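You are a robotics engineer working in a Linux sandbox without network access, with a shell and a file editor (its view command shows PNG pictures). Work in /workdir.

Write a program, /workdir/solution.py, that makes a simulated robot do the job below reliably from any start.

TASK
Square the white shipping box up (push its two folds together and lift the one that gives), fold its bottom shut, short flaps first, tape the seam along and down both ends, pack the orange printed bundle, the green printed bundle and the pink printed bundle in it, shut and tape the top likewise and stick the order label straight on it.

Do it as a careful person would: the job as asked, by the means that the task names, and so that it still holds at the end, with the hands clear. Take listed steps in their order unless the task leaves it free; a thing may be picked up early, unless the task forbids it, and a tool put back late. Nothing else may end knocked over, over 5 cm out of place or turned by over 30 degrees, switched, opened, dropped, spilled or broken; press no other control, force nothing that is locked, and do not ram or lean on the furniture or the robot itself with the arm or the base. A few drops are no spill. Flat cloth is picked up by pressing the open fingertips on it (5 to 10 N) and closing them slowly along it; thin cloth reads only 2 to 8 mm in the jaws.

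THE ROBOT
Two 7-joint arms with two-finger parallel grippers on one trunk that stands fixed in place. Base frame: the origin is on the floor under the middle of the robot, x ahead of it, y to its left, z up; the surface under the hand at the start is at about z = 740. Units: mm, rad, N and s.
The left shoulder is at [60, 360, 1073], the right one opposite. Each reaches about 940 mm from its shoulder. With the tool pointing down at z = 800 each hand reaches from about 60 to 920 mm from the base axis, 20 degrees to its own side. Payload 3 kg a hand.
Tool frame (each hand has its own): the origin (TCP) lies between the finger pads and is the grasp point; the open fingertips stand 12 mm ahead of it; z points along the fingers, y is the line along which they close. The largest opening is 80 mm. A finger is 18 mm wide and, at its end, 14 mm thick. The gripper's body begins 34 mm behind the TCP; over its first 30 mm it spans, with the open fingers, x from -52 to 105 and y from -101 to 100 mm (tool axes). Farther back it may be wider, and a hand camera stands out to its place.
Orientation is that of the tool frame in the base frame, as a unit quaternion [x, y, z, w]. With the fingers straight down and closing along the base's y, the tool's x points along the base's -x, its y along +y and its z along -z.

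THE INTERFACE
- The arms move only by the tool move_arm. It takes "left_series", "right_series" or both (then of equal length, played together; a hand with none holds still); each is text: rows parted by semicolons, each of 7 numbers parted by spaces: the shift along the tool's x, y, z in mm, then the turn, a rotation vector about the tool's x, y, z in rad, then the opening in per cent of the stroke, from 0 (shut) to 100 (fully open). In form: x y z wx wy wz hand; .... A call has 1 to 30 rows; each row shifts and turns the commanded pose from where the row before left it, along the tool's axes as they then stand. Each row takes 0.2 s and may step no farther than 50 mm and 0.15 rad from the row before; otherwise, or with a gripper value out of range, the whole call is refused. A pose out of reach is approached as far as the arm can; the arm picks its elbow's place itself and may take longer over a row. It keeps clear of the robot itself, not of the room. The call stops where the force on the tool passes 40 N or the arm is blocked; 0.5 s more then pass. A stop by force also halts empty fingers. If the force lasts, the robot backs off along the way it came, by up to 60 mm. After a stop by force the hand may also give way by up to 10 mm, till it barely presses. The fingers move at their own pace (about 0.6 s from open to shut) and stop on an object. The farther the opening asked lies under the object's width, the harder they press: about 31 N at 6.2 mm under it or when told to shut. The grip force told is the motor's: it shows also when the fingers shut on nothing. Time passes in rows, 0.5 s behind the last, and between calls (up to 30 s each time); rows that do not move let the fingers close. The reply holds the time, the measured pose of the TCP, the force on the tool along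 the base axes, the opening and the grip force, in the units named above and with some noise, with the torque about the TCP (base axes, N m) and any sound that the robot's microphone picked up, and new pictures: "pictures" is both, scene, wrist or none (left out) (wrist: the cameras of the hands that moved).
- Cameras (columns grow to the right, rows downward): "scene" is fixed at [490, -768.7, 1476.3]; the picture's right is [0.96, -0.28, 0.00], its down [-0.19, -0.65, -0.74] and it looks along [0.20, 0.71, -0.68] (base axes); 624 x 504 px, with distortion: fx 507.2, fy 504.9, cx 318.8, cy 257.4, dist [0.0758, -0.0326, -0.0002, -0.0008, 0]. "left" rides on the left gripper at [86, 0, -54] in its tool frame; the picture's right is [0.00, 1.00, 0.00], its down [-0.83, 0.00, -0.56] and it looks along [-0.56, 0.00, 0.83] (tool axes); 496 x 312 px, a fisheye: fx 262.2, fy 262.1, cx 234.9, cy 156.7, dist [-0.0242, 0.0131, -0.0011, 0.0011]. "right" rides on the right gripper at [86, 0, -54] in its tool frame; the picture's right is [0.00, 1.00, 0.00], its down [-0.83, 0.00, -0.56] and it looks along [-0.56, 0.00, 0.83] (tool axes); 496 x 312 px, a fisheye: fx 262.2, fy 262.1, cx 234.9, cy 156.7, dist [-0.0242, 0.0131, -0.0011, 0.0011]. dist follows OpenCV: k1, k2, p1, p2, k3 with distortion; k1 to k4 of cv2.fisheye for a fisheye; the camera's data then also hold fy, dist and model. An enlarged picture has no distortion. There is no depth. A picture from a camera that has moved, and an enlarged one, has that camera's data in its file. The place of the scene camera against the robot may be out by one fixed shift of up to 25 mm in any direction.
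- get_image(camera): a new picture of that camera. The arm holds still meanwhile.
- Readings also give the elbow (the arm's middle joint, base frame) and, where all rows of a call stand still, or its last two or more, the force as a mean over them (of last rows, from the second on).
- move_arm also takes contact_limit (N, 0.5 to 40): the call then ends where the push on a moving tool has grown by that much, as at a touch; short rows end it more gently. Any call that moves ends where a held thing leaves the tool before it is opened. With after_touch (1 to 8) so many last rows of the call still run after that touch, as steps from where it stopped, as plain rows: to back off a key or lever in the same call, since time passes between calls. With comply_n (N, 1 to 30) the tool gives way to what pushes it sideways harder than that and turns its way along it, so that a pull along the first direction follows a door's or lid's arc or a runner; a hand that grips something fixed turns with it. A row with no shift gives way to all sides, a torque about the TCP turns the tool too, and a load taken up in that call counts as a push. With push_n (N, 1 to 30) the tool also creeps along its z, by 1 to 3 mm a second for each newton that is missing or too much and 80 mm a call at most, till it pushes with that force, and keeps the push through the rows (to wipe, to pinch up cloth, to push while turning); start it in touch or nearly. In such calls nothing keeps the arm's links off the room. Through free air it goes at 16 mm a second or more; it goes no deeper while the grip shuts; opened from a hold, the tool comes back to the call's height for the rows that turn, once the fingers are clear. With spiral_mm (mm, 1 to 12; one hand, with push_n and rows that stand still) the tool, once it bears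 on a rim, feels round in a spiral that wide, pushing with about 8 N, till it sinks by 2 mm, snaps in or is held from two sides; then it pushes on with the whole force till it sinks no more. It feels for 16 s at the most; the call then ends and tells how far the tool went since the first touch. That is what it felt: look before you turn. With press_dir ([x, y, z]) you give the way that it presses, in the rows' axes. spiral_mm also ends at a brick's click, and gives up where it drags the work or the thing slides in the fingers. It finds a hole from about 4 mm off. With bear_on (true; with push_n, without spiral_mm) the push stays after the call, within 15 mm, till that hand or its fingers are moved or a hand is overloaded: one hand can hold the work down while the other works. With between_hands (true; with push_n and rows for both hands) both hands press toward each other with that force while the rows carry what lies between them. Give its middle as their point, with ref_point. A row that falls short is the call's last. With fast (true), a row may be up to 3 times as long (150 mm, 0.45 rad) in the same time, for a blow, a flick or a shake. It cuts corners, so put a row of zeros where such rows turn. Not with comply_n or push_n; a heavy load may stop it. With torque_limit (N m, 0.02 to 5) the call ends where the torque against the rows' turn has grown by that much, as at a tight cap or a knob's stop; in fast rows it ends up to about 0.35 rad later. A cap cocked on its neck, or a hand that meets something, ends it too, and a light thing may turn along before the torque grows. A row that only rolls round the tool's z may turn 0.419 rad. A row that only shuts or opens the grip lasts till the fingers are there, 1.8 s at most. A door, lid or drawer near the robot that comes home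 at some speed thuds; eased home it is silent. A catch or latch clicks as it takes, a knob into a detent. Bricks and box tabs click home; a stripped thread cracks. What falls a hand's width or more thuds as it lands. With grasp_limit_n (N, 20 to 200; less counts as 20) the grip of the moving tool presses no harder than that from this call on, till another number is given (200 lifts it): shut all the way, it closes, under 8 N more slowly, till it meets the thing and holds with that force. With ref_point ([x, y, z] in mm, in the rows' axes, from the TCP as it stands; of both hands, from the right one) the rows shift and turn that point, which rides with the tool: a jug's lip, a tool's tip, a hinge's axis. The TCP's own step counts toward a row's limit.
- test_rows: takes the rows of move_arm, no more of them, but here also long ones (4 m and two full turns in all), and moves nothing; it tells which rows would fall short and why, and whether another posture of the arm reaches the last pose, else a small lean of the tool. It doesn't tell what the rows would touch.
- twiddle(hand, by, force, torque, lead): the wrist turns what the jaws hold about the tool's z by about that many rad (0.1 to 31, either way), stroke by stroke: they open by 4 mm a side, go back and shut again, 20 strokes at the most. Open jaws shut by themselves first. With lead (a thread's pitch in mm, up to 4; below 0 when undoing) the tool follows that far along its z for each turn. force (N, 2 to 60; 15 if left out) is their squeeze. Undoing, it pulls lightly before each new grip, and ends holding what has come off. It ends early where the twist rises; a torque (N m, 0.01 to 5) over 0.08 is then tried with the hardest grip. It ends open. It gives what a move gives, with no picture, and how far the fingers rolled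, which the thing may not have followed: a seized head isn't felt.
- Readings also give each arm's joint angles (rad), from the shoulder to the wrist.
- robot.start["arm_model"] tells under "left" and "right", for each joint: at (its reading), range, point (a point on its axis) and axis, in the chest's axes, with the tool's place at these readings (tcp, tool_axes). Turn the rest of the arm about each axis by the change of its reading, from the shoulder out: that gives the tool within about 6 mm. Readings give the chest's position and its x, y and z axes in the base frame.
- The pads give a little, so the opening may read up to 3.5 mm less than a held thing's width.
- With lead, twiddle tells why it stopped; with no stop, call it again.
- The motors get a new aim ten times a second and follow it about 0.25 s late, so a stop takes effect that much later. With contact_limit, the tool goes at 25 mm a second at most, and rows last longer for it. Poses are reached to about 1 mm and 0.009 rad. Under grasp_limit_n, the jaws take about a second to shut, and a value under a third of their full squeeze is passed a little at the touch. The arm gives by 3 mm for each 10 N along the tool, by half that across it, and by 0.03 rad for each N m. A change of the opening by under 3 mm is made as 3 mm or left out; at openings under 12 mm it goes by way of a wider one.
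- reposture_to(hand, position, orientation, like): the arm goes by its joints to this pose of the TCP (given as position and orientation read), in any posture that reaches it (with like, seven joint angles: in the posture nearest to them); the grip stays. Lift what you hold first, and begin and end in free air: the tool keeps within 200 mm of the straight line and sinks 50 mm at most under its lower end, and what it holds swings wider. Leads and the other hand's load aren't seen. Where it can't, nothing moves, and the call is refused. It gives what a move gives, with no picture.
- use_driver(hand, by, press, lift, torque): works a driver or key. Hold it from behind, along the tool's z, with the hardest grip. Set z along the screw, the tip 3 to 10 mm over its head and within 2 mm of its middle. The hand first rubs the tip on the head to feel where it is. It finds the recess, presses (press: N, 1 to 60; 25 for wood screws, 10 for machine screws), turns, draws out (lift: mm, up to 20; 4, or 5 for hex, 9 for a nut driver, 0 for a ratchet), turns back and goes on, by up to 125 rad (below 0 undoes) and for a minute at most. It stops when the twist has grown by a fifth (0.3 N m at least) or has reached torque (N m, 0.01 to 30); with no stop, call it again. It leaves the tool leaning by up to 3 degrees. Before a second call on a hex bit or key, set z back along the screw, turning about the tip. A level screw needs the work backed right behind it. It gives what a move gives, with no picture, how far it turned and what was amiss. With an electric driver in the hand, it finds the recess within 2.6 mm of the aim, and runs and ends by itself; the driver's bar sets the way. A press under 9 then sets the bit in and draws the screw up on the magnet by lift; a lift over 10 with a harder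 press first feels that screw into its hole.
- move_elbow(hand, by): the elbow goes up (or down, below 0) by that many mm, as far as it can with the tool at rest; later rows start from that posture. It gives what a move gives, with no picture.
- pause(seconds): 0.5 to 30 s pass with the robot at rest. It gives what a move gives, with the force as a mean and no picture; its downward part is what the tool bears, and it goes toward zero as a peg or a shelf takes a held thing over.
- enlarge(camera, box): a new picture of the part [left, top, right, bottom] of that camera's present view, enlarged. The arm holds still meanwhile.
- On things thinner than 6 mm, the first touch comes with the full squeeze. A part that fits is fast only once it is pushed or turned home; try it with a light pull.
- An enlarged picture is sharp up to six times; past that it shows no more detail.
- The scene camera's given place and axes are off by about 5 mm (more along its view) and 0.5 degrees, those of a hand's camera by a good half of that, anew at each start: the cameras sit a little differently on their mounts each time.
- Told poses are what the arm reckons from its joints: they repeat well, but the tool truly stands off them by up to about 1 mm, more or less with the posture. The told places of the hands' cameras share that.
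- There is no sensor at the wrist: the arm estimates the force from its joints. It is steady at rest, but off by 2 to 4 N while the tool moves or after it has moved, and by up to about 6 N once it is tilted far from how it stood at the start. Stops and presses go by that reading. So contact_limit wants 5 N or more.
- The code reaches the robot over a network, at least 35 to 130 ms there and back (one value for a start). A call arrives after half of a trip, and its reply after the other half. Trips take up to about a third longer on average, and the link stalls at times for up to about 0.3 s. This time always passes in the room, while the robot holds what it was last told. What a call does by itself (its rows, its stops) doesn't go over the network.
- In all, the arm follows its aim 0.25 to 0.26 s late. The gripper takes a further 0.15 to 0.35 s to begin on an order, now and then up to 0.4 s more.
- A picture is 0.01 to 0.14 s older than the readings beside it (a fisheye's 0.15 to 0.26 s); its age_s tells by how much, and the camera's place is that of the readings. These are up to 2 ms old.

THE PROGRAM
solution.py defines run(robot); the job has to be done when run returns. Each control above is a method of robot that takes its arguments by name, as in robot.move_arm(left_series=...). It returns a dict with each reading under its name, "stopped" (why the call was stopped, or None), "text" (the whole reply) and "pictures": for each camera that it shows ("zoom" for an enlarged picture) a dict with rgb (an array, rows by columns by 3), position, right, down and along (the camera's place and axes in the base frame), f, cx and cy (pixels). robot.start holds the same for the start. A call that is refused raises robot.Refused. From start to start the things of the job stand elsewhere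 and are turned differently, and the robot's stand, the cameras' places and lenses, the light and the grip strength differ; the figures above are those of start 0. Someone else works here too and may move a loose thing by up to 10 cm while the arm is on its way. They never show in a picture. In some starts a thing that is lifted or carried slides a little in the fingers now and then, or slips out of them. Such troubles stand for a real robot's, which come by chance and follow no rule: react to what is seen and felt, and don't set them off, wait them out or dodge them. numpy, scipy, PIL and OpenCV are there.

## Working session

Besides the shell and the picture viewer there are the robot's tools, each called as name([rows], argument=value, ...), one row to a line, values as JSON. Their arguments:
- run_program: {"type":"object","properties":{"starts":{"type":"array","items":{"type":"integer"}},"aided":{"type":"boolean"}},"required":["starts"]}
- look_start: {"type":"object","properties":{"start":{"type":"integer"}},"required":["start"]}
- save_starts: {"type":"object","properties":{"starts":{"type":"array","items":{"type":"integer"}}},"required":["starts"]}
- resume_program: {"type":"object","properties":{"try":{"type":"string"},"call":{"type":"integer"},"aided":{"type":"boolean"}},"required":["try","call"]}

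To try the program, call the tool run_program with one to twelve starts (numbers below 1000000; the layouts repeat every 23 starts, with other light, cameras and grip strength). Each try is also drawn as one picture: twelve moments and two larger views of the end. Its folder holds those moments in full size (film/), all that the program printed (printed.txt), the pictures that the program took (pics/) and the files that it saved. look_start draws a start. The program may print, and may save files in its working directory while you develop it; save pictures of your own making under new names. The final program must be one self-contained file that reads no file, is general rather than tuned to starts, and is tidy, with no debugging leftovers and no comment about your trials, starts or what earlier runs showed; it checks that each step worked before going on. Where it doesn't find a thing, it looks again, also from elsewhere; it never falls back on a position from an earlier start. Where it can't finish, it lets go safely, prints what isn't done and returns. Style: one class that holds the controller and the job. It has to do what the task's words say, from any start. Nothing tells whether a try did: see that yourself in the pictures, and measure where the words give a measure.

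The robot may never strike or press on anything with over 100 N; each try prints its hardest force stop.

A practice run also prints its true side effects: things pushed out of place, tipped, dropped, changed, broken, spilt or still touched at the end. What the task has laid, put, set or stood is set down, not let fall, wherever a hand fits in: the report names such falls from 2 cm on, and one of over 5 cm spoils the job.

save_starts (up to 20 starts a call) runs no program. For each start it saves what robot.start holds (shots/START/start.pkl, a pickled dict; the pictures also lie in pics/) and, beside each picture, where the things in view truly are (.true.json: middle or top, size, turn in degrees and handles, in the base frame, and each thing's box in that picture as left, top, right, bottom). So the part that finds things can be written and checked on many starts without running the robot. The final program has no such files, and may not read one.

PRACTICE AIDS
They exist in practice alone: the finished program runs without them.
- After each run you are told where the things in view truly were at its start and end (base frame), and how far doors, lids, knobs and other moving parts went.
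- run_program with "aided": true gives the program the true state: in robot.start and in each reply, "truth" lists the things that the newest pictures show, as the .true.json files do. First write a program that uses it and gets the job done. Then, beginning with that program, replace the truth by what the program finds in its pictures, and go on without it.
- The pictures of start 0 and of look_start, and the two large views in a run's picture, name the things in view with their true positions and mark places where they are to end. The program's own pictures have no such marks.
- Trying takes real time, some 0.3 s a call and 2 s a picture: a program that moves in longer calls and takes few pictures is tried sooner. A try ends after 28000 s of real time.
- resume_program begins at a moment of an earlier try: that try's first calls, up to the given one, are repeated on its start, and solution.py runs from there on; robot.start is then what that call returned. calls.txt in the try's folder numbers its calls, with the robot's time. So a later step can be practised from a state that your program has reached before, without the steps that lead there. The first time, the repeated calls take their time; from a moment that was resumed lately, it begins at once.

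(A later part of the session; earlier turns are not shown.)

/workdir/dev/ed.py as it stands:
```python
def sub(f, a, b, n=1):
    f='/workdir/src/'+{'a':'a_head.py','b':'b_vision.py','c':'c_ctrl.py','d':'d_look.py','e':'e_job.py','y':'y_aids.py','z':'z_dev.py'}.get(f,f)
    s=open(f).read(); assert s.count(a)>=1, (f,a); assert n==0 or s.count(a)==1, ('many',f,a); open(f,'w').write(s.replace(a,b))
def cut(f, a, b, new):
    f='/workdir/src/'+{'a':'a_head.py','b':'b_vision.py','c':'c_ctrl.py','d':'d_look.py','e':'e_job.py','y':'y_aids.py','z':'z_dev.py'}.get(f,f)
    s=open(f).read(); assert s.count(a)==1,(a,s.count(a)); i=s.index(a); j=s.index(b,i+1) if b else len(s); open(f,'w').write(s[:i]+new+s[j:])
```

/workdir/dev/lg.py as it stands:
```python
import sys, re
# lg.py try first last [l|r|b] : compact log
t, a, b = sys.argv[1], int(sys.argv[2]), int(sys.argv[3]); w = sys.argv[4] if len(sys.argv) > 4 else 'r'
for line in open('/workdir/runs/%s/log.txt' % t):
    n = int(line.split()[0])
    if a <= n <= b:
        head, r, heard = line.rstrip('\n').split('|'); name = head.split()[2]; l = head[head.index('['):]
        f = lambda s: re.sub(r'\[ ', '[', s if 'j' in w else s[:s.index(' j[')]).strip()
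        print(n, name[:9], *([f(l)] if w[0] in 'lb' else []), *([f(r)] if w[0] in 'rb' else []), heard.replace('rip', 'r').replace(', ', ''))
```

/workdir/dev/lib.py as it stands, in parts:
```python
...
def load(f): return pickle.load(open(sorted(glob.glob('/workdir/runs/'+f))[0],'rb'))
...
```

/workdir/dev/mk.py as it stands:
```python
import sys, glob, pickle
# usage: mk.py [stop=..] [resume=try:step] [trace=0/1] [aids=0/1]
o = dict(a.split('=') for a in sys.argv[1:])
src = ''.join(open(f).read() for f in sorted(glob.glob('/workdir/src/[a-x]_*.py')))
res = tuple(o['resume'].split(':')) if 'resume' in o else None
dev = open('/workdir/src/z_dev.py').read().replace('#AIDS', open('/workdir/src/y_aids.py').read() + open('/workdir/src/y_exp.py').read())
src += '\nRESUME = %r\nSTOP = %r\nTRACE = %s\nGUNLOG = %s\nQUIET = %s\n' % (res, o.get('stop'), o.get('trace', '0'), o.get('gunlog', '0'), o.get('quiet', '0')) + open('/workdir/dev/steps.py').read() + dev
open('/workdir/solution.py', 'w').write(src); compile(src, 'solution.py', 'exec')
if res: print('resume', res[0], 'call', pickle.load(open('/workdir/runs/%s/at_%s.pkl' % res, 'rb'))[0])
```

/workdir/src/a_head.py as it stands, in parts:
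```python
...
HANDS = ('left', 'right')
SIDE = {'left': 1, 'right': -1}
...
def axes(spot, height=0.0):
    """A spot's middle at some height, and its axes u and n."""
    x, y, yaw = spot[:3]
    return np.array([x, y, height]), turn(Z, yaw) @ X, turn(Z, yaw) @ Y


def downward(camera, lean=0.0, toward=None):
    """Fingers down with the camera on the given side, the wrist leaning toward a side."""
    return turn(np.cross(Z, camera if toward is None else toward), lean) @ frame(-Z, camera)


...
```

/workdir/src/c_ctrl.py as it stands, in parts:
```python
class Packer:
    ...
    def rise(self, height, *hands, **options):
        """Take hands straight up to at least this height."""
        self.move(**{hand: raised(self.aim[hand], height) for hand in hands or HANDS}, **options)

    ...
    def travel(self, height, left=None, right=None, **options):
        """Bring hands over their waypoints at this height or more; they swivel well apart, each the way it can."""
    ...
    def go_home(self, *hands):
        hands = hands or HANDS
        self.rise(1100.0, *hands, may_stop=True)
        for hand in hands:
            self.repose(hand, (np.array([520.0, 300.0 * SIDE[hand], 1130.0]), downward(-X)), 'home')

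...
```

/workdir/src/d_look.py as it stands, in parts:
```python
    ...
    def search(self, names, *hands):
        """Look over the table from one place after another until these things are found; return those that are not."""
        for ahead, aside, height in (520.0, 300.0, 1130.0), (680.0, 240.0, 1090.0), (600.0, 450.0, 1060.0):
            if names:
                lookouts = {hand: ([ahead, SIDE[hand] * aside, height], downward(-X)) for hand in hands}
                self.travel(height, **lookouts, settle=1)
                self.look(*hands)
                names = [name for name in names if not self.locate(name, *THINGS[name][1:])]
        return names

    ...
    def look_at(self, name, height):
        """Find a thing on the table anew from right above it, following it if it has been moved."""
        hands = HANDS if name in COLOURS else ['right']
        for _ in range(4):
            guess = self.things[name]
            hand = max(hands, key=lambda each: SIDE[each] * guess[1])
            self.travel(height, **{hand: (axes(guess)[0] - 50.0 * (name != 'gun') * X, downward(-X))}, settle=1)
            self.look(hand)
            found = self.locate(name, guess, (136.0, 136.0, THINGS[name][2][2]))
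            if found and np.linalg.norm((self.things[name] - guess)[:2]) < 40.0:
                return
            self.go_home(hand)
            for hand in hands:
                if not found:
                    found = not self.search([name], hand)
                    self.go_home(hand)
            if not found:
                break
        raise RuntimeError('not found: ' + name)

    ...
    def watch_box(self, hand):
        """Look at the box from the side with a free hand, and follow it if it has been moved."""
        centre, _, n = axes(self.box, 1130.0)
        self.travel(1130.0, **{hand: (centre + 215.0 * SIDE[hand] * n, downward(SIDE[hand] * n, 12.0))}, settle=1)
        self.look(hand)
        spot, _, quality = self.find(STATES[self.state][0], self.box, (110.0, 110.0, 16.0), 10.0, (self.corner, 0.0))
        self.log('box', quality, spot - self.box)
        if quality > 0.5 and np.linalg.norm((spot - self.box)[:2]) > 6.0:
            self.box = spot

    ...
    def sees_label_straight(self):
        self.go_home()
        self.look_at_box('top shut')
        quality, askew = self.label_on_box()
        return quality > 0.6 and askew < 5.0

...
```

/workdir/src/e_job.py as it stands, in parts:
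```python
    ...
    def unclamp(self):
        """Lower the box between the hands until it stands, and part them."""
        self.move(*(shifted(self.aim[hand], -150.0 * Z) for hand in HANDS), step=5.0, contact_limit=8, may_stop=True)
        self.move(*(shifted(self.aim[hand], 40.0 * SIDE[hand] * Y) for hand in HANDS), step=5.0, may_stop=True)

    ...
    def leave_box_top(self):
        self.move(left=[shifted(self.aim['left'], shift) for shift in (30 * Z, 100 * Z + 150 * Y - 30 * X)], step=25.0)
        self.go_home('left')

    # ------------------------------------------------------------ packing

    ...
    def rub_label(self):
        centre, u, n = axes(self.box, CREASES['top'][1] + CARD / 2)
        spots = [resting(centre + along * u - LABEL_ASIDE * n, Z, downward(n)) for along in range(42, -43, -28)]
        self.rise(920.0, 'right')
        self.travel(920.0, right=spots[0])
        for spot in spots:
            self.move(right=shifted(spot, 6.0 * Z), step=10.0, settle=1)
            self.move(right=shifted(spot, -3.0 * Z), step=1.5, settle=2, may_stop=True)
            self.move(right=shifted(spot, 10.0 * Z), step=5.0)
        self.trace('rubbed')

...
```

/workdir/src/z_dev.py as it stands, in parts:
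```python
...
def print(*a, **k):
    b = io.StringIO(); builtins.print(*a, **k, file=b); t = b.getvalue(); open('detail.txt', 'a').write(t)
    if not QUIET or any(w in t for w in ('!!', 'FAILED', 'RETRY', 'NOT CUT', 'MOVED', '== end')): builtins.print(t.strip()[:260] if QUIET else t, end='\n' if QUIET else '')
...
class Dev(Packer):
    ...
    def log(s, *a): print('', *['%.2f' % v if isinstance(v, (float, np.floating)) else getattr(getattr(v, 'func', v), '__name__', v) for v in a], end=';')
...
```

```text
truly, at the end (base frame, mm): white shipping box middle [639.0, -71.0, 787.0], turned 169.0 degrees; order label middle [653.0, -29.0, 835.0], turned -100.0 degrees; white shipping box right top flap middle [557.0, 28.0, 829.0], turned to 89.9 degrees (shut 90.0, open 0.0); white shipping box back top flap middle [657.0, 51.0, 833.0], turned to 90.2 degrees (shut 90.0, open 0.0); white shipping box front top flap middle [646.0, -31.0, 833.0], turned to 90.2 degrees (shut 90.0, open 0.0); white shipping box back wall middle [664.0, 91.0, 787.0], turned to 91.7 degrees (shut 90.0, open 0.0); white shipping box right wall middle [517.0, 35.0, 787.0], turned to 88.3 degrees (shut 90.0, open 0.0)
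truly, parts that move: white shipping box back bottom flap turns from 90 (shut) to 0 (open) degrees: 0 at the start, -0.1 to 90.4 on the way, 90 at the end; white shipping box back wall turns from 90 (shut) to 0 (open) degrees: 178 at the start, 45 to 178 on the way, 91.7 at the end; white shipping box back top flap turns from 90 (shut) to 0 (open) degrees: 0 at the start, -147.6 to 90.3 on the way, 90.2 at the end; white shipping box left bottom flap turns from 90 (shut) to 0 (open) degrees: 0 at the start, 0 to 152.1 on the way, 89.8 at the end; white shipping box front bottom flap turns from 90 (shut) to 0 (open) degrees: 0 at the start, -0.3 to 90.4 on the way, 90 at the end; white shipping box left wall turns from 90 (shut) to 0 (open) degrees: 2 at the start, 2 to 135 on the way, 88.3 at the end; white shipping box left top flap turns from 90 (shut) to 0 (open) degrees: 0 at the start, 0 to 124.4 on the way, 89.9 at the end; white shipping box front top flap turns from 90 (shut) to 0 (open) degrees: 0 at the start, -147 to 90.3 on the way, 90.2 at the end
RETRY lay_in stopped in row 21 (left hand): the force on the tool changed by as much as was asked; the commanded pose now lies on the row's line, as far along as the tool got;
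orange v22 0.93 e[ 1 -1  0] MOVED [-95.  -26.6  -1. ]
== end 433 {'left': (0.8, 'j4', 432), 'right': (0.81, 'j4', 433)}

start 80: the program ran to its end; ended at 1034 s after 395 calls; force stops 0; side effects: none; picture: runs/118_start80/film.png
truly, at the start (base frame, mm): white shipping box middle [736.0, 90.0, 742.0], turned -87.0 degrees; orange printed bundle middle [777.0, 271.0, 754.0], turned 3.0 degrees; white shipping box inside top [696.0, 88.0, 823.0], turned -87.0 degrees; green printed bundle middle [734.0, 340.0, 754.0], turned -1.0 degrees; pink printed bundle middle [707.0, 462.0, 754.0], turned 148.0 degrees; order label middle [731.0, -485.0, 815.0], turned -102.0 degrees; white shipping box back bottom flap middle [657.0, -73.0, 751.0], turned to 0.0 degrees (shut 90.0, open 0.0); red tape gun middle [741.0, -297.0, 769.0], turned -6.0 degrees; white shipping box back wall middle [743.0, -69.0, 751.0], turned to 178.0 degrees (shut 90.0, open 0.0); white shipping box left bottom flap middle [651.0, 142.0, 748.0], turned to 0.0 degrees (shut 90.0, open 0.0); white shipping box back top flap middle [829.0, -66.0, 751.0], turned to 0.0 degrees (shut 90.0, open 0.0); white shipping box left wall middle [733.0, 145.0, 748.0], turned to 2.0 degrees (shut 90.0, open 0.0); white shipping box front bottom flap middle [649.0, 86.0, 742.0], turned to 0.0 degrees (shut 90.0, open 0.0); label feeder middle [756.0, -491.0, 777.0], turned -102.0 degrees; white shipping box left top flap middle [816.0, 149.0, 748.0], turned to 0.0 degrees (shut 90.0, open 0.0); white shipping box front top flap middle [822.0, 94.0, 742.0], turned to 0.0 degrees (shut 90.0, open 0.0)
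truly, at the end (base frame, mm): white shipping box middle [641.0, -104.0, 787.0], turned 169.0 degrees; order label middle [650.0, -58.0, 835.0], turned -101.0 degrees; white shipping box front top flap middle [649.0, -64.0, 833.0], turned to 90.2 degrees (shut 90.0, open 0.0); white shipping box right top flap middle [562.0, -4.0, 829.0], turned to 89.9 degrees (shut 90.0, open 0.0); white shipping box back top flap middle [664.0, 17.0, 833.0], turned to 90.2 degrees (shut 90.0, open 0.0); red tape gun middle [743.0, -296.0, 769.0], turned -6.0 degrees; white shipping box back wall middle [672.0, 57.0, 787.0], turned to 90.5 degrees (shut 90.0, open 0.0)
truly, parts that move: white shipping box back bottom flap turns from 90 (shut) to 0 (open) degrees: 0 at the start, 0 to 90.4 on the way, 90 at the end; white shipping box back wall turns from 90 (shut) to 0 (open) degrees: 178 at the start, 45 to 178 on the way, 90.5 at the end; white shipping box left bottom flap turns from 90 (shut) to 0 (open) degrees: 0 at the start, 0 to 154.4 on the way, 89.7 at the end; white shipping box back top flap turns from 90 (shut) to 0 (open) degrees: 0 at the start, -146 to 90.3 on the way, 90.2 at the end; white shipping box left wall turns from 90 (shut) to 0 (open) degrees: 2 at the start, 2 to 135 on the way, 89.5 at the end; white shipping box front bottom flap turns from 90 (shut) to 0 (open) degrees: 0 at the start, 0 to 90.4 on the way, 90 at the end; white shipping box left top flap turns from 90 (shut) to 0 (open) degrees: 0 at the start, 0 to 124.2 on the way, 89.9 at the end; white shipping box front top flap turns from 90 (shut) to 0 (open) degrees: 0 at the start, -147.9 to 90.3 on the way, 90.2 at the end
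== end 395 {'left': (0.8, 'j4', 394), 'right': (0.81, 'j4', 395)}

start 81: the program ran to its end; ended at 589 s after 223 calls; force stops 0; side effects: none; picture: runs/118_start81/film.png
truly, at the start (base frame, mm): white shipping box middle [697.0, 0.0, 742.0], turned -77.0 degrees; orange printed bundle middle [865.0, 190.0, 754.0], turned 176.0 degrees; white shipping box inside top [659.0, -9.0, 823.0], turned -77.0 degrees; green printed bundle middle [837.0, 299.0, 754.0], turned -8.0 degrees; pink printed bundle middle [776.0, 466.0, 754.0], turned -23.0 degrees; order label middle [715.0, -538.0, 815.0], turned -98.0 degrees; white shipping box back bottom flap middle [649.0, -175.0, 751.0], turned to 0.0 degrees (shut 90.0, open 0.0); white shipping box front bottom flap middle [613.0, -20.0, 742.0], turned to 0.0 degrees (shut 90.0, open 0.0); white shipping box back wall middle [733.0, -156.0, 751.0], turned to 178.0 degrees (shut 90.0, open 0.0); white shipping box left bottom flap middle [604.0, 35.0, 748.0], turned to 0.0 degrees (shut 90.0, open 0.0); white shipping box left wall middle [685.0, 53.0, 748.0], turned to 2.0 degrees (shut 90.0, open 0.0); red tape gun middle [772.0, -345.0, 769.0], turned 4.0 degrees; white shipping box back top flap middle [818.0, -136.0, 751.0], turned to 0.0 degrees (shut 90.0, open 0.0); white shipping box front top flap middle [781.0, 19.0, 742.0], turned to 0.0 degrees (shut 90.0, open 0.0)
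truly, at the end (base frame, mm): white shipping box middle [671.0, -146.0, 787.0], turned 164.0 degrees; orange printed bundle middle [699.0, -23.0, 761.0], turned 171.0 degrees; white shipping box inside top [692.0, -67.0, 748.0], turned 164.0 degrees; green printed bundle middle [673.0, -93.0, 761.0], turned 167.0 degrees; pink printed bundle middle [776.0, 466.0, 754.0], turned -23.0 degrees; order label middle [715.0, -538.0, 815.0], turned -98.0 degrees; white shipping box back top flap middle [722.0, 50.0, 842.0], turned to -76.7 degrees (shut 90.0, open 0.0); white shipping box front top flap middle [660.0, -185.0, 840.0], turned to -80.0 degrees (shut 90.0, open 0.0); white shipping box right top flap middle [559.0, -31.0, 870.0], turned to -0.0 degrees (shut 90.0, open 0.0); white shipping box left top flap middle [823.0, -104.0, 870.0], turned to 0.0 degrees (shut 90.0, open 0.0); white shipping box back wall middle [712.0, 12.0, 787.0], turned to 91.0 degrees (shut 90.0, open 0.0); white shipping box right wall middle [559.0, -30.0, 787.0], turned to 89.0 degrees (shut 90.0, open 0.0); white shipping box left wall middle [823.0, -104.0, 787.0], turned to 89.0 degrees (shut 90.0, open 0.0); white shipping box front bottom flap middle [681.0, -107.0, 742.0], turned to 90.3 degrees (shut 90.0, open 0.0); white shipping box back bottom flap middle [701.0, -27.0, 742.0], turned to 90.2 degrees (shut 90.0, open 0.0); white shipping box right bottom flap middle [599.0, -41.0, 746.0], turned to 90.0 degrees (shut 90.0, open 0.0)
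truly, parts that move: white shipping box back bottom flap turns from 90 (shut) to 0 (open) degrees: 0 at the start, -0.2 to 90.4 on the way, 90.2 at the end; white shipping box front bottom flap turns from 90 (shut) to 0 (open) degrees: 0 at the start, 0 to 90.4 on the way, 90.3 at the end; white shipping box back wall turns from 90 (shut) to 0 (open) degrees: 178 at the start, 45 to 178 on the way, 91 at the end; white shipping box left bottom flap turns from 90 (shut) to 0 (open) degrees: 0 at the start, 0 to 152.8 on the way, 90 at the end; white shipping box left wall turns from 90 (shut) to 0 (open) degrees: 2 at the start, 2 to 135 on the way, 89 at the end; white shipping box back top flap turns from 90 (shut) to 0 (open) degrees: 0 at the start, -144.8 to 0.8 on the way, -76.7 at the end; white shipping box front top flap turns from 90 (shut) to 0 (open) degrees: 0 at the start, -150.2 to 2.2 on the way, -80 at the end; white shipping box left top flap turns from 90 (shut) to 0 (open) degrees: 0 at the start, 0 to 0 on the way, 0 at the end
!! call 222 None ['left hand out of reach, approached as far as the arm can: row 18 (row 18: the arm would meet the other arm; short by 12.0 mm and 0.0 rad)']
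FAILED a pose is out of reach [('<lambda>', 1726), ('pack', 1575), ('persist', 1684), ('sees_in_box', 818), ('look_at_box', 1808), ('look_at_box', 720), ('hover', 630), ('travel', 595), ('move', 1765), ('move', 541)]

start 82: the program ran to its end; ended at 1067 s after 404 calls; force stops 0; side effects: none; picture: runs/118_start82/film.png
truly, at the start (base frame, mm): white shipping box middle [703.0, 20.0, 742.0], turned -90.0 degrees; orange printed bundle middle [728.0, 215.0, 754.0], turned 1.0 degrees; white shipping box inside top [663.0, 20.0, 823.0], turned -90.0 degrees; green printed bundle middle [734.0, 290.0, 754.0], turned -1.0 degrees; pink printed bundle middle [751.0, 448.0, 754.0], turned 126.0 degrees; order label middle [773.0, -515.0, 815.0], turned -90.0 degrees; white shipping box back bottom flap middle [617.0, -140.0, 751.0], turned to 0.0 degrees (shut 90.0, open 0.0); white shipping box right bottom flap middle [621.0, -195.0, 745.0], turned to -0.0 degrees (shut 90.0, open 0.0); white shipping box back wall middle [703.0, -140.0, 751.0], turned to 178.0 degrees (shut 90.0, open 0.0); white shipping box right wall middle [703.0, -195.0, 745.0], turned to 2.0 degrees (shut 90.0, open 0.0); white shipping box left bottom flap middle [621.0, 75.0, 748.0], turned to 0.0 degrees (shut 90.0, open 0.0); white shipping box back top flap middle [789.0, -140.0, 751.0], turned to 0.0 degrees (shut 90.0, open 0.0); white shipping box right top flap middle [785.0, -195.0, 745.0], turned to -0.0 degrees (shut 90.0, open 0.0); white shipping box left wall middle [703.0, 75.0, 748.0], turned to 2.0 degrees (shut 90.0, open 0.0); white shipping box front bottom flap middle [617.0, 20.0, 742.0], turned to 0.0 degrees (shut 90.0, open 0.0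); white shipping box left top flap middle [785.0, 75.0, 748.0], turned to 0.0 degrees (shut 90.0, open 0.0)
truly, at the end (base frame, mm): white shipping box middle [637.0, -149.0, 787.0], turned 166.0 degrees; order label middle [647.0, -105.0, 835.0], turned -103.0 degrees; white shipping box front top flap middle [646.0, -110.0, 833.0], turned to 90.2 degrees (shut 90.0, open 0.0); white shipping box right top flap middle [563.0, -47.0, 829.0], turned to 89.9 degrees (shut 90.0, open 0.0); red tape gun middle [717.0, -341.0, 769.0], turned 3.0 degrees; white shipping box back top flap middle [666.0, -30.0, 833.0], turned to 90.2 degrees (shut 90.0, open 0.0); white shipping box left top flap middle [749.0, -93.0, 829.0], turned to 89.9 degrees (shut 90.0, open 0.0); white shipping box right wall middle [523.0, -37.0, 787.0], turned to 89.9 degrees (shut 90.0, open 0.0)
truly, parts that move: white shipping box back bottom flap turns from 90 (shut) to 0 (open) degrees: 0 at the start, -0.2 to 90.6 on the way, 90 at the end; white shipping box right bottom flap turns from 90 (shut) to 0 (open) degrees: -0 at the start, -0 to 150.7 on the way, 89.7 at the end; white shipping box back wall turns from 90 (shut) to 0 (open) degrees: 178 at the start, 45 to 178 on the way, 90.1 at the end; white shipping box right wall turns from 90 (shut) to 0 (open) degrees: 2 at the start, 2 to 135 on the way, 89.9 at the end; white shipping box left bottom flap turns from 90 (shut) to 0 (open) degrees: 0 at the start, 0 to 155.4 on the way, 89.7 at the end; white shipping box back top flap turns from 90 (shut) to 0 (open) degrees: 0 at the start, -146.1 to 90.3 on the way, 90.2 at the end; white shipping box right top flap turns from 90 (shut) to 0 (open) degrees: -0 at the start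, -0 to 124.2 on the way, 89.9 at the end; white shipping box left wall turns from 90 (shut) to 0 (open) degrees: 2 at the start, 2 to 135 on the way, 89.9 at the end
== end 404 {'left': (0.81, 'j4', 404), 'right': (0.8, 'j4', 404)}

start 83: the program ran to its end; ended at 530 s after 188 calls; force stops 0; side effects: none; picture: runs/118_start83/film.png
truly, at the start (base frame, mm): orange printed bundle middle [719.0, 241.0, 754.0], turned -31.0 degrees; white shipping box inside top [713.0, 20.0, 823.0], turned -90.0 degrees; green printed bundle middle [827.0, 454.0, 754.0], turned 2.0 degrees; pink printed bundle middle [790.0, 365.0, 754.0], turned 0.0 degrees; order label middle [823.0, -515.0, 815.0], turned -90.0 degrees; white shipping box back bottom flap middle [667.0, -140.0, 751.0], turned to 0.0 degrees (shut 90.0, open 0.0); white shipping box left bottom flap middle [671.0, 75.0, 748.0], turned to 0.0 degrees (shut 90.0, open 0.0); white shipping box back wall middle [753.0, -140.0, 751.0], turned to 178.0 degrees (shut 90.0, open 0.0); white shipping box front bottom flap middle [667.0, 20.0, 742.0], turned to 0.0 degrees (shut 90.0, open 0.0); white shipping box left wall middle [753.0, 75.0, 748.0], turned to 2.0 degrees (shut 90.0, open 0.0)
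truly, at the end (base frame, mm): white shipping box middle [668.0, -148.0, 866.0], turned -16.0 degrees; orange printed bundle middle [719.0, 241.0, 754.0], turned -31.0 degrees; green printed bundle middle [827.0, 454.0, 754.0], turned 2.0 degrees; pink printed bundle middle [790.0, 365.0, 754.0], turned 0.0 degrees; order label middle [823.0, -515.0, 815.0], turned -90.0 degrees; white shipping box back bottom flap middle [705.0, -22.0, 936.0], turned to 53.4 degrees (shut 90.0, open 0.0); white shipping box front bottom flap middle [676.0, -116.0, 936.0], turned to 53.4 degrees (shut 90.0, open 0.0); white shipping box right bottom flap middle [783.0, -94.0, 907.0], turned to 91.4 degrees (shut 90.0, open 0.0); white shipping box left bottom flap middle [598.0, -44.0, 907.0], turned to 91.4 degrees (shut 90.0, open 0.0); white shipping box back wall middle [713.0, 10.0, 866.0], turned to 90.7 degrees (shut 90.0, open 0.0); white shipping box left wall middle [559.0, -32.0, 866.0], turned to 89.3 degrees (shut 90.0, open 0.0); white shipping box front top flap middle [668.0, -147.0, 780.0], turned to 1.0 degrees (shut 90.0, open 0.0); white shipping box back top flap middle [713.0, 9.0, 780.0], turned to 1.0 degrees (shut 90.0, open 0.0); white shipping box left top flap middle [559.0, -32.0, 784.0], turned to 0.0 degrees (shut 90.0, open 0.0)
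truly, parts that move: white shipping box back bottom flap turns from 90 (shut) to 0 (open) degrees: 0 at the start, -0.1 to 90.4 on the way, 53.4 at the end; white shipping box left bottom flap turns from 90 (shut) to 0 (open) degrees: 0 at the start, 0 to 150.9 on the way, 91.4 at the end; white shipping box back wall turns from 90 (shut) to 0 (open) degrees: 178 at the start, 45 to 178 on the way, 90.7 at the end; white shipping box front bottom flap turns from 90 (shut) to 0 (open) degrees: 0 at the start, 0 to 90.4 on the way, 53.4 at the end; white shipping box left wall turns from 90 (shut) to 0 (open) degrees: 2 at the start, 2 to 135 on the way, 89.3 at the end; white shipping box left top flap turns from 90 (shut) to 0 (open) degrees: 0 at the start, 0 to 0 on the way, 0 at the end; white shipping box back top flap turns from 90 (shut) to 0 (open) degrees: 0 at the start, -0.5 to 1 on the way, 1 at the end; white shipping box front top flap turns from 90 (shut) to 0 (open) degrees: 0 at the start, 0 to 2.6 on the way, 1 at the end
!! call 112 stopped in row 7 (right hand): the held thing left the tool; the commanded pose is now the measured one []
!! thud at 112
RETRY bottom stopped in row 7 (right hand): the held thing left the tool; the commanded pose is now the measured one;
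RETRY bottom not found: gun;
RETRY bottom not found: gun;
FAILED not found: gun [('<lambda>', 1726), ('seal', 1416)]

start 84: the program ran to its end; ended at 1065 s after 404 calls; force stops 0; side effects: none; picture: runs/118_start84/film.png
truly, at the start (base frame, mm): white shipping box middle [703.0, 20.0, 742.0], turned -90.0 degrees; orange printed bundle middle [728.0, 215.0, 754.0], turned 1.0 degrees; white shipping box inside top [663.0, 20.0, 823.0], turned -90.0 degrees; green printed bundle middle [734.0, 290.0, 754.0], turned -1.0 degrees; pink printed bundle middle [794.0, 407.0, 754.0], turned -10.0 degrees; order label middle [773.0, -515.0, 815.0], turned -90.0 degrees; white shipping box back bottom flap middle [617.0, -140.0, 751.0], turned to 0.0 degrees (shut 90.0, open 0.0); white shipping box back wall middle [703.0, -140.0, 751.0], turned to 178.0 degrees (shut 90.0, open 0.0); white shipping box left bottom flap middle [621.0, 75.0, 748.0], turned to 0.0 degrees (shut 90.0, open 0.0); white shipping box front bottom flap middle [617.0, 20.0, 742.0], turned to 0.0 degrees (shut 90.0, open 0.0); white shipping box left wall middle [703.0, 75.0, 748.0], turned to 2.0 degrees (shut 90.0, open 0.0); white shipping box back top flap middle [789.0, -140.0, 751.0], turned to 0.0 degrees (shut 90.0, open 0.0); white shipping box left top flap middle [785.0, 75.0, 748.0], turned to 0.0 degrees (shut 90.0, open 0.0); red tape gun middle [742.0, -376.0, 769.0], turned 2.0 degrees; white shipping box front top flap middle [789.0, 20.0, 742.0], turned to 0.0 degrees (shut 90.0, open 0.0)
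truly, at the end (base frame, mm): white shipping box middle [627.0, -151.0, 787.0], turned 165.0 degrees; order label middle [637.0, -110.0, 835.0], turned -105.0 degrees; white shipping box front top flap middle [638.0, -112.0, 833.0], turned to 90.2 degrees (shut 90.0, open 0.0); white shipping box right top flap middle [555.0, -46.0, 829.0], turned to 89.9 degrees (shut 90.0, open 0.0); white shipping box back top flap middle [658.0, -32.0, 833.0], turned to 90.2 degrees (shut 90.0, open 0.0); white shipping box left top flap middle [740.0, -97.0, 829.0], turned to 89.9 degrees (shut 90.0, open 0.0); red tape gun middle [721.0, -345.0, 769.0], turned 3.0 degrees; white shipping box right wall middle [516.0, -35.0, 787.0], turned to 89.4 degrees (shut 90.0, open 0.0)
truly, parts that move: white shipping box back bottom flap turns from 90 (shut) to 0 (open) degrees: 0 at the start, -0.1 to 90.5 on the way, 90 at the end; white shipping box back wall turns from 90 (shut) to 0 (open) degrees: 178 at the start, 45 to 178 on the way, 90.6 at the end; white shipping box left bottom flap turns from 90 (shut) to 0 (open) degrees: 0 at the start, 0 to 153 on the way, 89.7 at the end; white shipping box front bottom flap turns from 90 (shut) to 0 (open) degrees: 0 at the start, 0 to 90.5 on the way, 90 at the end; white shipping box left wall turns from 90 (shut) to 0 (open) degrees: 2 at the start, 2 to 135 on the way, 89.4 at the end; white shipping box back top flap turns from 90 (shut) to 0 (open) degrees: 0 at the start, -145.5 to 90.3 on the way, 90.2 at the end; white shipping box left top flap turns from 90 (shut) to 0 (open) degrees: 0 at the start, 0 to 124.7 on the way, 89.9 at the end; white shipping box front top flap turns from 90 (shut) to 0 (open) degrees: 0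 at the start, -148.8 to 90.3 on the way, 90.2 at the end
== end 404 {'left': (0.81, 'j4', 404), 'right': (0.81, 'j4', 404)}
```

```bash
cd /workdir; python3 dev/lg.py 118_start83 101 114 r; sed -n '/== tape1/,/RETRY/p' runs/118_start83/detail.txt | cut -c1-300; python3 dev/lg.py 118_start81 208 222 bj | cut -c1-220; sed -n '/== orange/,$p' runs/118_start81/detail.txt | cut -c1-200 | head -20; python3 dev/lg.py 118_start74 406 412 b
```

```text
101 grip_gun [735 -364 820] f[-0.1 -1.1 -0.3] w56  
102 look [735 -364 820] f[-0.1 -1.1 -0.3] w56  
103 grip_gun [736 -364 770] f[0. -1.4 1.8] w56  
104 grip [735 -364 770] f[-0.3 -1. 1.5] w28  
105 grip_gun [749 -363 769] f[-2.1 -1.6 0.5] w28  
106 grip [749 -363 769] f[0.1 -1.3 0.3] w22  
107 fetch_gun [765 -310 1096] f[-0.9 -1.6 -5.5] w22  
108 fetch_gun [805 -205 1150] f[-3.2 -3.7 -0.3] w22  
109 fetch_gun [805 -205 1150] f[-3.3 -3.7 -0.3] w22  
110 log_gun [805 -205 1150] f[-3.3 -3.7 -0.3] w22  
111 tape_far_ [876 -129 1114] f[-2.4 -3. -1. ] w22  
112 tape_far_ [897 -135 1036] f[-2.6 -3.9 3.6] w0  thud
113 grip [896 -135 1037] f[-2.7 -3.7 2.5] w56  
114 rise [896 -135 1037] f[-2.7 -3.7 2.5] w56  
== tape1 75
 held flaps 0.82 [ 1.5 -0.8 -0.3];   gun v12 1.00 [ 697. -397.    2.] 
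   gun v13 1.00 e[-2  0  0] 
 below 0.78 [-0.3  0.5 -0.4];  !! call 112 stopped in row 7 (right hand): the held thing left the tool; the commanded pose is now the measured one []
  !! thud at 112
 
  RETRY bottom stopped in row 7 (right hand): the held thing left the tool; the commanded pose is now the measured one;   bottom ajar v15 0.25 0.91 0.73 [689.9 -68.2 -16.3] d[1 2 1] c-53  
208 pick_bund [879 294 764] f[0.3 0.7 1.1] w56 j[0.1 1.3 0.1 0.7 -0.1 0.9 -0. ] [520 -300 1130] f[-1.1 1. -0.9] w0 j[0.1 -0.3 0. 2.2 0. 1.2 0.1]  
209 grip [880 294 764] f[0.1 0.3 1.1] w42 j[0.1 1.3 0.1 0.7 -0.1 0.9 -0. ] [520 -300 1130] f[-1.1 1.1 -1. ] w0 j[0.1 -0.3 0. 2.2 0. 1.2 0.1]  
210 pick_bund [879 294 794] f[-2. 0.1 -3.2] w42 j[0.1 1.2 0.1 0.8 -0.1 0.9 -0. ] [520 -300 1130] f[-0.7 1.2 -1.3] w0 j[0.1 -0.3 0. 2.2 0. 1.2 0.1]  
211 rise [880 292 990] f[-0.4 0. -2. ] w42 j[0.1 1. 0.1 0.8 -0.1 1.2 -0. ] [520 -300 1130] f[-1.3 0.9 -1.6] w0 j[0.1 -0.3 0. 2.2 0. 1.2 0.1]  
212 travel [711 35 990] f[-1. 1.1 -2.1] w42 j[0.1 0.8 0.5 1.1 -0.3 1.4 -1.9] [520 -300 1130] f[0.7 0.2 -2.1] w0 j[0.1 -0.3 0. 2.2 0. 1.2 0.1]  
213 travel [648 -65 990] f[-1.3 0.5 -1. ] w42 j[0.3 1. 0.6 0.7 -0.4 1.7 -2.7] [520 -300 1130] f[1.2 0. -0.3] w0 j[0.1 -0.3 0. 2.2 0. 1.2 0.1]  
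214 travel [648 -65 990] f[-1.7 -0.1 -0.9] w42 j[0.3 1. 0.6 0.7 -0.4 1.7 -2.7] [630 -276 1130] f[0.6 0.5 -0.2] w0 j[0.2 0. -0.1 1.9 0.2 1.1 -1.3]  
215 look [648 -65 990] f[-1.7 -0.1 -0.9] w42 j[0.3 1. 0.6 0.7 -0.4 1.7 -2.7] [630 -276 1130] f[0.6 0.5 -0.2] w0 j[0.2 0. -0.1 1.9 0.2 1.1 -1.3]  
216 lay_in [646 -65 967] f[-3.4 0.2 -1.2] w42 j[0.3 1. 0.6 0.8 -0.4 1.7 -2.7] [630 -277 1130] f[0.8 0.6 -0.2] w0 j[0.2 0. -0.1 1.9 0.2 1.1 -1.3]  
217 lay_in [646 -65 832] f[-2. -0.3 -0.9] w42 j[0.3 1.2 0.6 0.9 -0.4 1.5 -2.7] [630 -277 1130] f[0.6 1.4 -0.4] w0 j[0.2 0. -0.1 1.9 0.2 1.1 -1.3]  
218 lay_in [647 -65 807] f[-2.8 0. 0.8] w42 j[0.3 1.2 0.6 0.9 -0.4 1.4 -2.7] [630 -277 1130] f[1.2 1.2 -0.1] w0 j[0.2 0. -0.1 1.9 0.2 1.1 -1.3]  
219 lay_in [651 -49 810] f[-2.8 -2.4 0.1] w42 j[0.3 1.2 0.6 1. -0.4 1.4 -2.7] [630 -277 1130] f[1.1 1.1 -0.1] w0 j[0.2 0. -0.1 1.9 0.2 1.1 -1.3]  
220 grip [651 -49 810] f[-2. -1.5 0.3] w48 j[0.3 1.2 0.6 1. -0.4 1.4 -2.7] [630 -277 1130] f[1.4 1.4 -0.6] w0 j[0.2 0. -0.1 1.9 0.2 1.1 -1.3]  
221 rise [650 -52 990] f[-2.4 -0.6 -0.3] w48 j[0.3 1. 0.6 0.8 -0.4 1.7 -2.7] [630 -277 1130] f[1.6 1.3 -0.4] w0 j[0.2 0. -0.1 1.9 0.2 1.1 -1.3]  
222 travel [713 21 1091] f[-1.8 -0.4 -0.7] w48 j[0.5 0.7 0. 1.1 -0. 1.4 -1.4] [667 -151 1090] f[0.8 0. -0.1] w0 j[0.1 0.3 0.3 1.7 -0.1 1.2 -0.9]  
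== orange 174
    faces set() 0.14 0.11 0.11
   orange v18 0.96 e[0 0 0] 
 grasp 32.47 0.00; box 0.93 [ 2.  -1.2 -0.3]; held 0.57 4.20 0.47; true slip [ 0.9  0.4 -0.5] 12
   spread v20 0.95 [690.4 -69.5 -16.1] d[ 0  3 -1] c77  
     [('o', -4, 36, 761.0, 182, 0)]
    faces {'orange'} 0.36 0.17 0.22
== green 198
    faces {'orange'} 0.36 0.17 0.22
   green v21 0.98 e[ 0  0 -1] 
 grasp 32.01 0.00; box 0.77 [ 0.8 -1.2 -0.2]; held 0.72 1.50 0.47; true slip [-0.5  0.6 -0.1] 8
  !! call 222 None ['left hand out of reach, approached as far as the arm can: row 18 (row 18: the arm would meet the other arm; short by 12.0 mm and 0.0 rad)']
   spread v22 0.77 [690.4 -69.5 -16.1] d[0 0 0] c77  
FAILED a pose is out of reach [('<lambda>', 1726), ('pack', 1575), ('persist', 1684), ('sees_in_box', 818), ('look_at_box', 1808), ('look_at_box', 720), ('hover', 630), ('travel', 595), ('move', 1765)
failed #222 t=588 L[ 713 21 1091] f[-1.8 -0.4 -0.7] w48 j-0.0,1.4,-1.4 R[ 667 -151 1090] f[ 0.8 0. -0.1] w0 j-0.1,1.2,-0.9 
      BOX[671, -146, 787] y164 t90 Bw=91 bbf=90 btf=-77 fbf=90 ftf=-80 ltf=0 lw=89 rbf=90 rtf=-0 rw=89
[[0.476, 0.658, 0.005, 1.059, -0.009, 1.436, -1.367], [0.093, 0.286, 0.272, 1.651, -0.079, 1.216, -0.909]]
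406 rub_label [712 18 1022] f[-0.9 -2.2 -1.7] w16 [636 -87 852] f[-0.5 0. 2.1] w0  
407 rub_label [712 18 1022] f[-0.9 -2.2 -1.7] w16 [636 -87 848] f[-1.8 1.2 9.8] w0  
408 rub_label [712 18 1022] f[-0.9 -2.2 -1.7] w16 [636 -87 856] f[-1.7 0.2 0.7] w0  
409 rise [712 18 1088] f[-1.1 -3.1 -1.7] w16 [636 -88 1019] f[0.6 1. 1. ] w0  
410 repose [520 300 1130] f[-1.5 -0.3 -1.7] w16 [636 -87 1019] f[-0.5 -0.1 2.3] w0  
411 repose [520 300 1130] f[-2. -0.4 -1.3] w16 [520 -300 1130] f[-0.6 -0.1 1.2] w0  
412 travel [706 19 1020] f[-1.8 0.4 -2.1] w16 [664 -144 1020] f[-0.3 -0.5 0.6] w0  
```

```bash
cd /workdir && sed -n '/== label/,$p' runs/118_start74/detail.txt | cut -c1-200; grep -ho " label 0\.[0-9]* " runs/118_*/detail.txt runs/106_*/detail.txt | tr -d '\n' | sed 's/ label//g'; echo; ls runs/118_start83/v*.pkl | xargs -n1 basename | tr '\n' ' '; python3 - <<'E'
import pickle,cv2,numpy as np,glob
ims=[]
for f,h in (('v15','right'),('v17','right'),('v18','right'),('v19','right')):
    d=pickle.load(open(glob.glob('/workdir/runs/118_start83/%s*.pkl'%f)[0],'rb')); ims.append(d['pictures'][h]['rgb'][:,:,::-1]); print(d['truth'].get('red tape gun'))
s=cv2.imread(sorted(glob.glob('/workdir/runs/118_start83/film/*'))[-1]); ims.append(cv2.resize(s,(496,312)))
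fs=sorted(glob.glob('/workdir/runs/118_start74/v*box.pkl')); d=pickle.load(open(fs[-2],'rb')); ims.append(d['pictures']['right']['rgb'][:,:,::-1])
cv2.imwrite('/workdir/pics/m.png',np.vstack([np.hstack(ims[:3]),np.hstack(ims[3:])]))
E
```

```text
 tape 0.95;== label 344
   label v33 1.00 e[ 0 -2  0] 
 feeder 0.31; box 0.99 [-2.5  2.  -0.8]; label 0.90 [-13.4 -33.6   0.3];   label at -3 -37 836.0 0.3294382352254104 2
   top shut v37 0.95 [685.9 -61.6 -14.7] d[-6  2  0] c834  
 label 0.59 [ -9.1 -34.3   0.3];   label at 3 -38 835.0 0.6681729789249697 0
  !! call 409 None ['right hand out of reach, approached as far as the arm can: row 5 (row 5: the arm would meet the other arm; short by 41.0 mm and 0.0 rad)']
   top shut v38 0.96 [685.9 -62.1 -14.7] d[0 0 0] c834  
 label 0.61 [ -8.8 -34.5   0. ];   label at 3 -37 835.0 0.6681729789249697 0
== home 414 r(-0.01, 'j7', 396)
== end 417 {'left': (0.8, 'j4', 416), 'right': (0.81, 'j4', 417)}
 0.87  0.68  0.90  0.59  0.61  0.86  0.80  0.89  0.77  0.86  0.83  0.89  0.71  0.91  0.74  0.88  0.80  0.87  0.77  0.89  0.85  0.86  0.81  0.90  0.84  0.94  0.88  0.92  0.82  0.86  0.72  0.92  0.78  0.88  0.81  0.77  0.82  0.89  0.83  0.90  0.85 
v01_calibrate.pkl v02_calibrate.pkl v03_survey.pkl v04_search.pkl v05_box.pkl v06_box.pkl v07_box.pkl v08_box.pkl v09_box.pkl v10_box.pkl v11_held_flaps.pkl v12_look_at.pkl v13_look_at.pkl v14_sees_gun_below.pkl v15_box.pkl v16_held_flaps.pkl v17_look_at.pkl v18_search.pkl v19_search.pkl v20_search.pkl v21_box.pkl v22_held_flaps.pkl v23_look_at.pkl v24_search.pkl v25_search.pkl v26_search.pkl v27_box.pkl None
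None
None
None
```

View /workdir/pics/m.png

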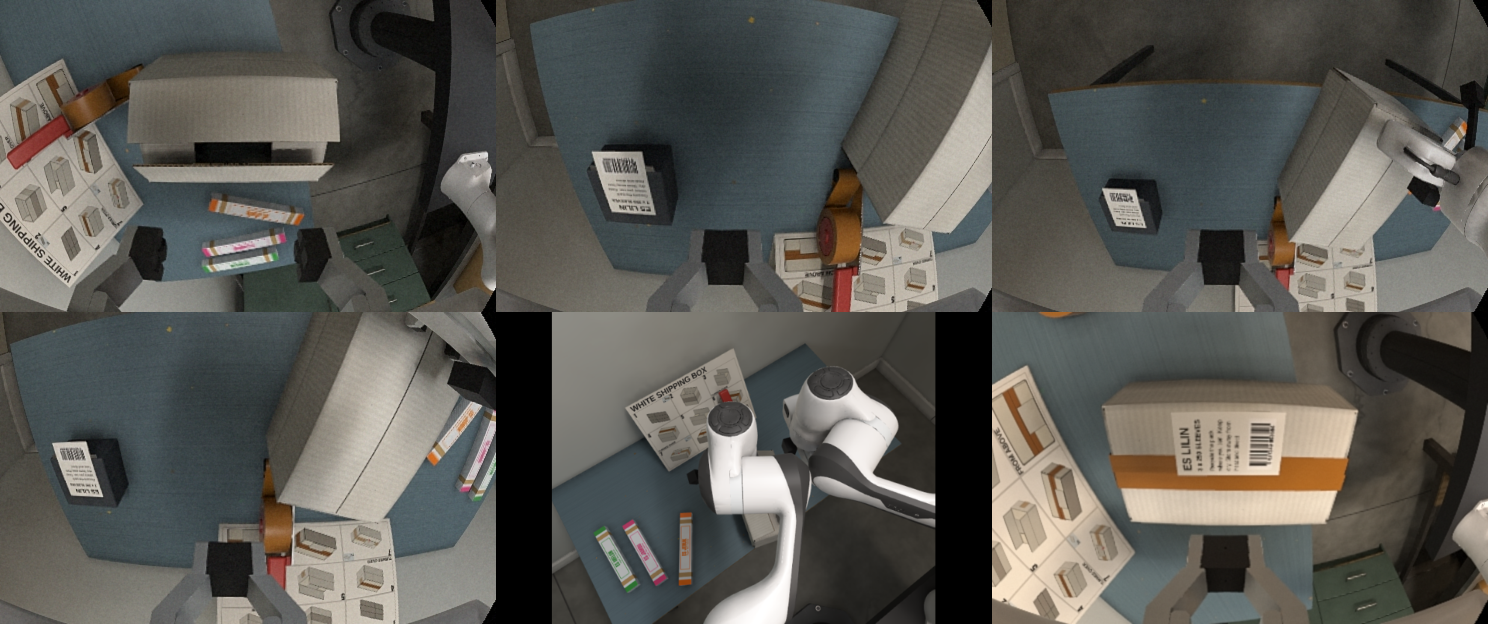

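```bash
cd /workdir/dev && cat > tmp_e.py <<'E'
from ed import *
sub('c',"""for hand in HANDS),
                    settle=1)""","""for hand in HANDS),
                    settle=1, may_stop=True)""")
sub('d',"self.travel(height, **lookouts, settle=1)","self.travel(height, **lookouts, settle=1, may_stop=True)")
sub('d',"""            self.travel(height, **{hand: (axes(guess)[0] - 50.0 * (name != 'gun') * X, downward(-X))}, settle=1)
""","""            lookout = axes(guess)[0] - 50.0 * (name != 'gun') * X, downward(-X)
            self.travel(height, **{hand: lookout}, settle=1, may_stop=True)
""")
sub('d',"""        self.travel(1130.0, **{hand: (centre + 215.0 * SIDE[hand] * n, downward(SIDE[hand] * n, 12.0))}, settle=1)
""","""        lookout = centre + 215.0 * SIDE[hand] * n, downward(SIDE[hand] * n, 12.0)
        self.travel(1130.0, **{hand: lookout}, settle=1, may_stop=True)
""")
sub('d',"return quality > 0.6 and askew < 5.0","return quality > 0.45 and askew < 5.0")
sub('e',"        self.rise(920.0, 'right')\n        self.travel(920.0, right=spots[0])","        self.go_home('left')\n        self.rise(920.0, 'right')\n        self.travel(920.0, right=spots[0])")
E
python3 tmp_e.py; cd ../runs; python3 - <<'E'
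import glob,re
for d in sorted(glob.glob('118_*')+glob.glob('106_*')):
    L=[l for l in open(d+'/detail.txt') if l.strip().startswith("[('")]
    out=[]
    for l in L[:5]:
        v=sorted(eval(l)); out.append(' '.join('%s%d/%d%s'%(c,n,(y+90)%180-90,'' if z<763 else '^%d'%z) for c,u,n,z,y,t in v))
    G=[l.split() for l in open(d+'/log.txt')]; zs=[]
    for a,b,c in zip(G,G[1:],G[2:]):
        if a[2]==b[2]==c[2]=='lay_in':
            m=re.findall(r'\[ ?(-?\d+) +(-?\d+) +(\d+)\] f\[[^\]]*\] w(\d+)',' '.join(c)); m=[k for k in m if int(k[2])<850]
            m0=[k for k in re.findall(r'\[ ?(-?\d+) +(-?\d+) +(\d+)\] f',' '.join(b)) if int(k[2])<850]; m1=[k for k in re.findall(r'\[ ?(-?\d+) +(-?\d+) +(\d+)\] f',' '.join(a)) if int(k[2])<850]
            if m and m0 and not m1: zs.append(int(m0[0][2])-int(m[0][2]))
    print(d[-2:],zs,' | '.join(dict.fromkeys(out[:-1])))
E
```

```text
43 [35, 30, 37] o37/3 | g8/0 o51/0 | g9/0 o52/0 p-37/-1
44 [34, 28, 27] o36/3 | g1/3 o51/4 | g7/2 o52/4 p-43/1
45 [38, 29, 38] o36/3 | o35/3 | g9/0 o50/0
46 [37, 30, 36] o36/4 | g7/2^763 o50/2 | g8/1^763 o50/1 p-41/-1^764
47 [35, 28, 37] o37/3 | g1/1^763 o50/3 | g5/1^763 o51/3 p-39/0^764
48 [39, 28, 21] o36/2 | o37/2 | g0/3 o53/3 | g6/2 o53/3 p-48/2
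49 [30, 26, 38] o35/0 | g2/3^763 o52/3 | g8/1 o53/2 p-40/-1^763
50 [39, 27, 31] o37/2 | g3/2^763 o51/3 | g6/1^763 o51/2 p-39/-1^771
51 [36, 28, 36] o36/3 | g0/-2 o56/2 | g14/1 o56/1 p-37/1
52 [40, 29, 18] o36/1 | o35/1 | g6/1^763 o49/1 | g8/0^763 o49/0 p-41/-1^764
73 [38, 32, 25] o40/2 | g8/0 o51/0 | g10/-1 o52/0 p-38/-2
74 [37, 28, 33] o36/3 | g0/2 o50/2 | g6/1 o51/2 p-42/1
75 [38, 27, 10] o38/2 | g-1/-3 o56/1
76 [38, 30, 36] o35/2 | g6/0 o50/0 | g7/0 o51/0 p-40/-1
77 [36, 31, 37] o35/3 | g8/0 o50/0 | g8/0 o51/0 p-38/-2
78 [38, 30, 8] o35/3 | g8/0 o51/0 | g9/1 o51/1 p-37/2
79 [37, 28, 36] o37/3 | g1/2 o55/2 | g6/0 o54/2 p-40/-1
80 [37, 30, 38] o36/3 | g3/1 o49/1 | g5/0 o50/2 p-40/0
81 [38, 25] 
82 [37, 31, 37] o36/2 | g6/0 o49/0 | g8/-1 o50/-1 p-38/-2
83 [] 
84 [39, 31, 36] o37/3 | g3/2 o53/4 | g7/0 o54/3 p-38/0
```

```bash
cd /workdir/dev && python3 -c "
from ed import *
sub('e',\"'green': (-8, 8, 0)\",\"'green': (-16, 13, 0)\")" && cd .. && python3 dev/mk.py quiet=1
```

```text
(no output)
```

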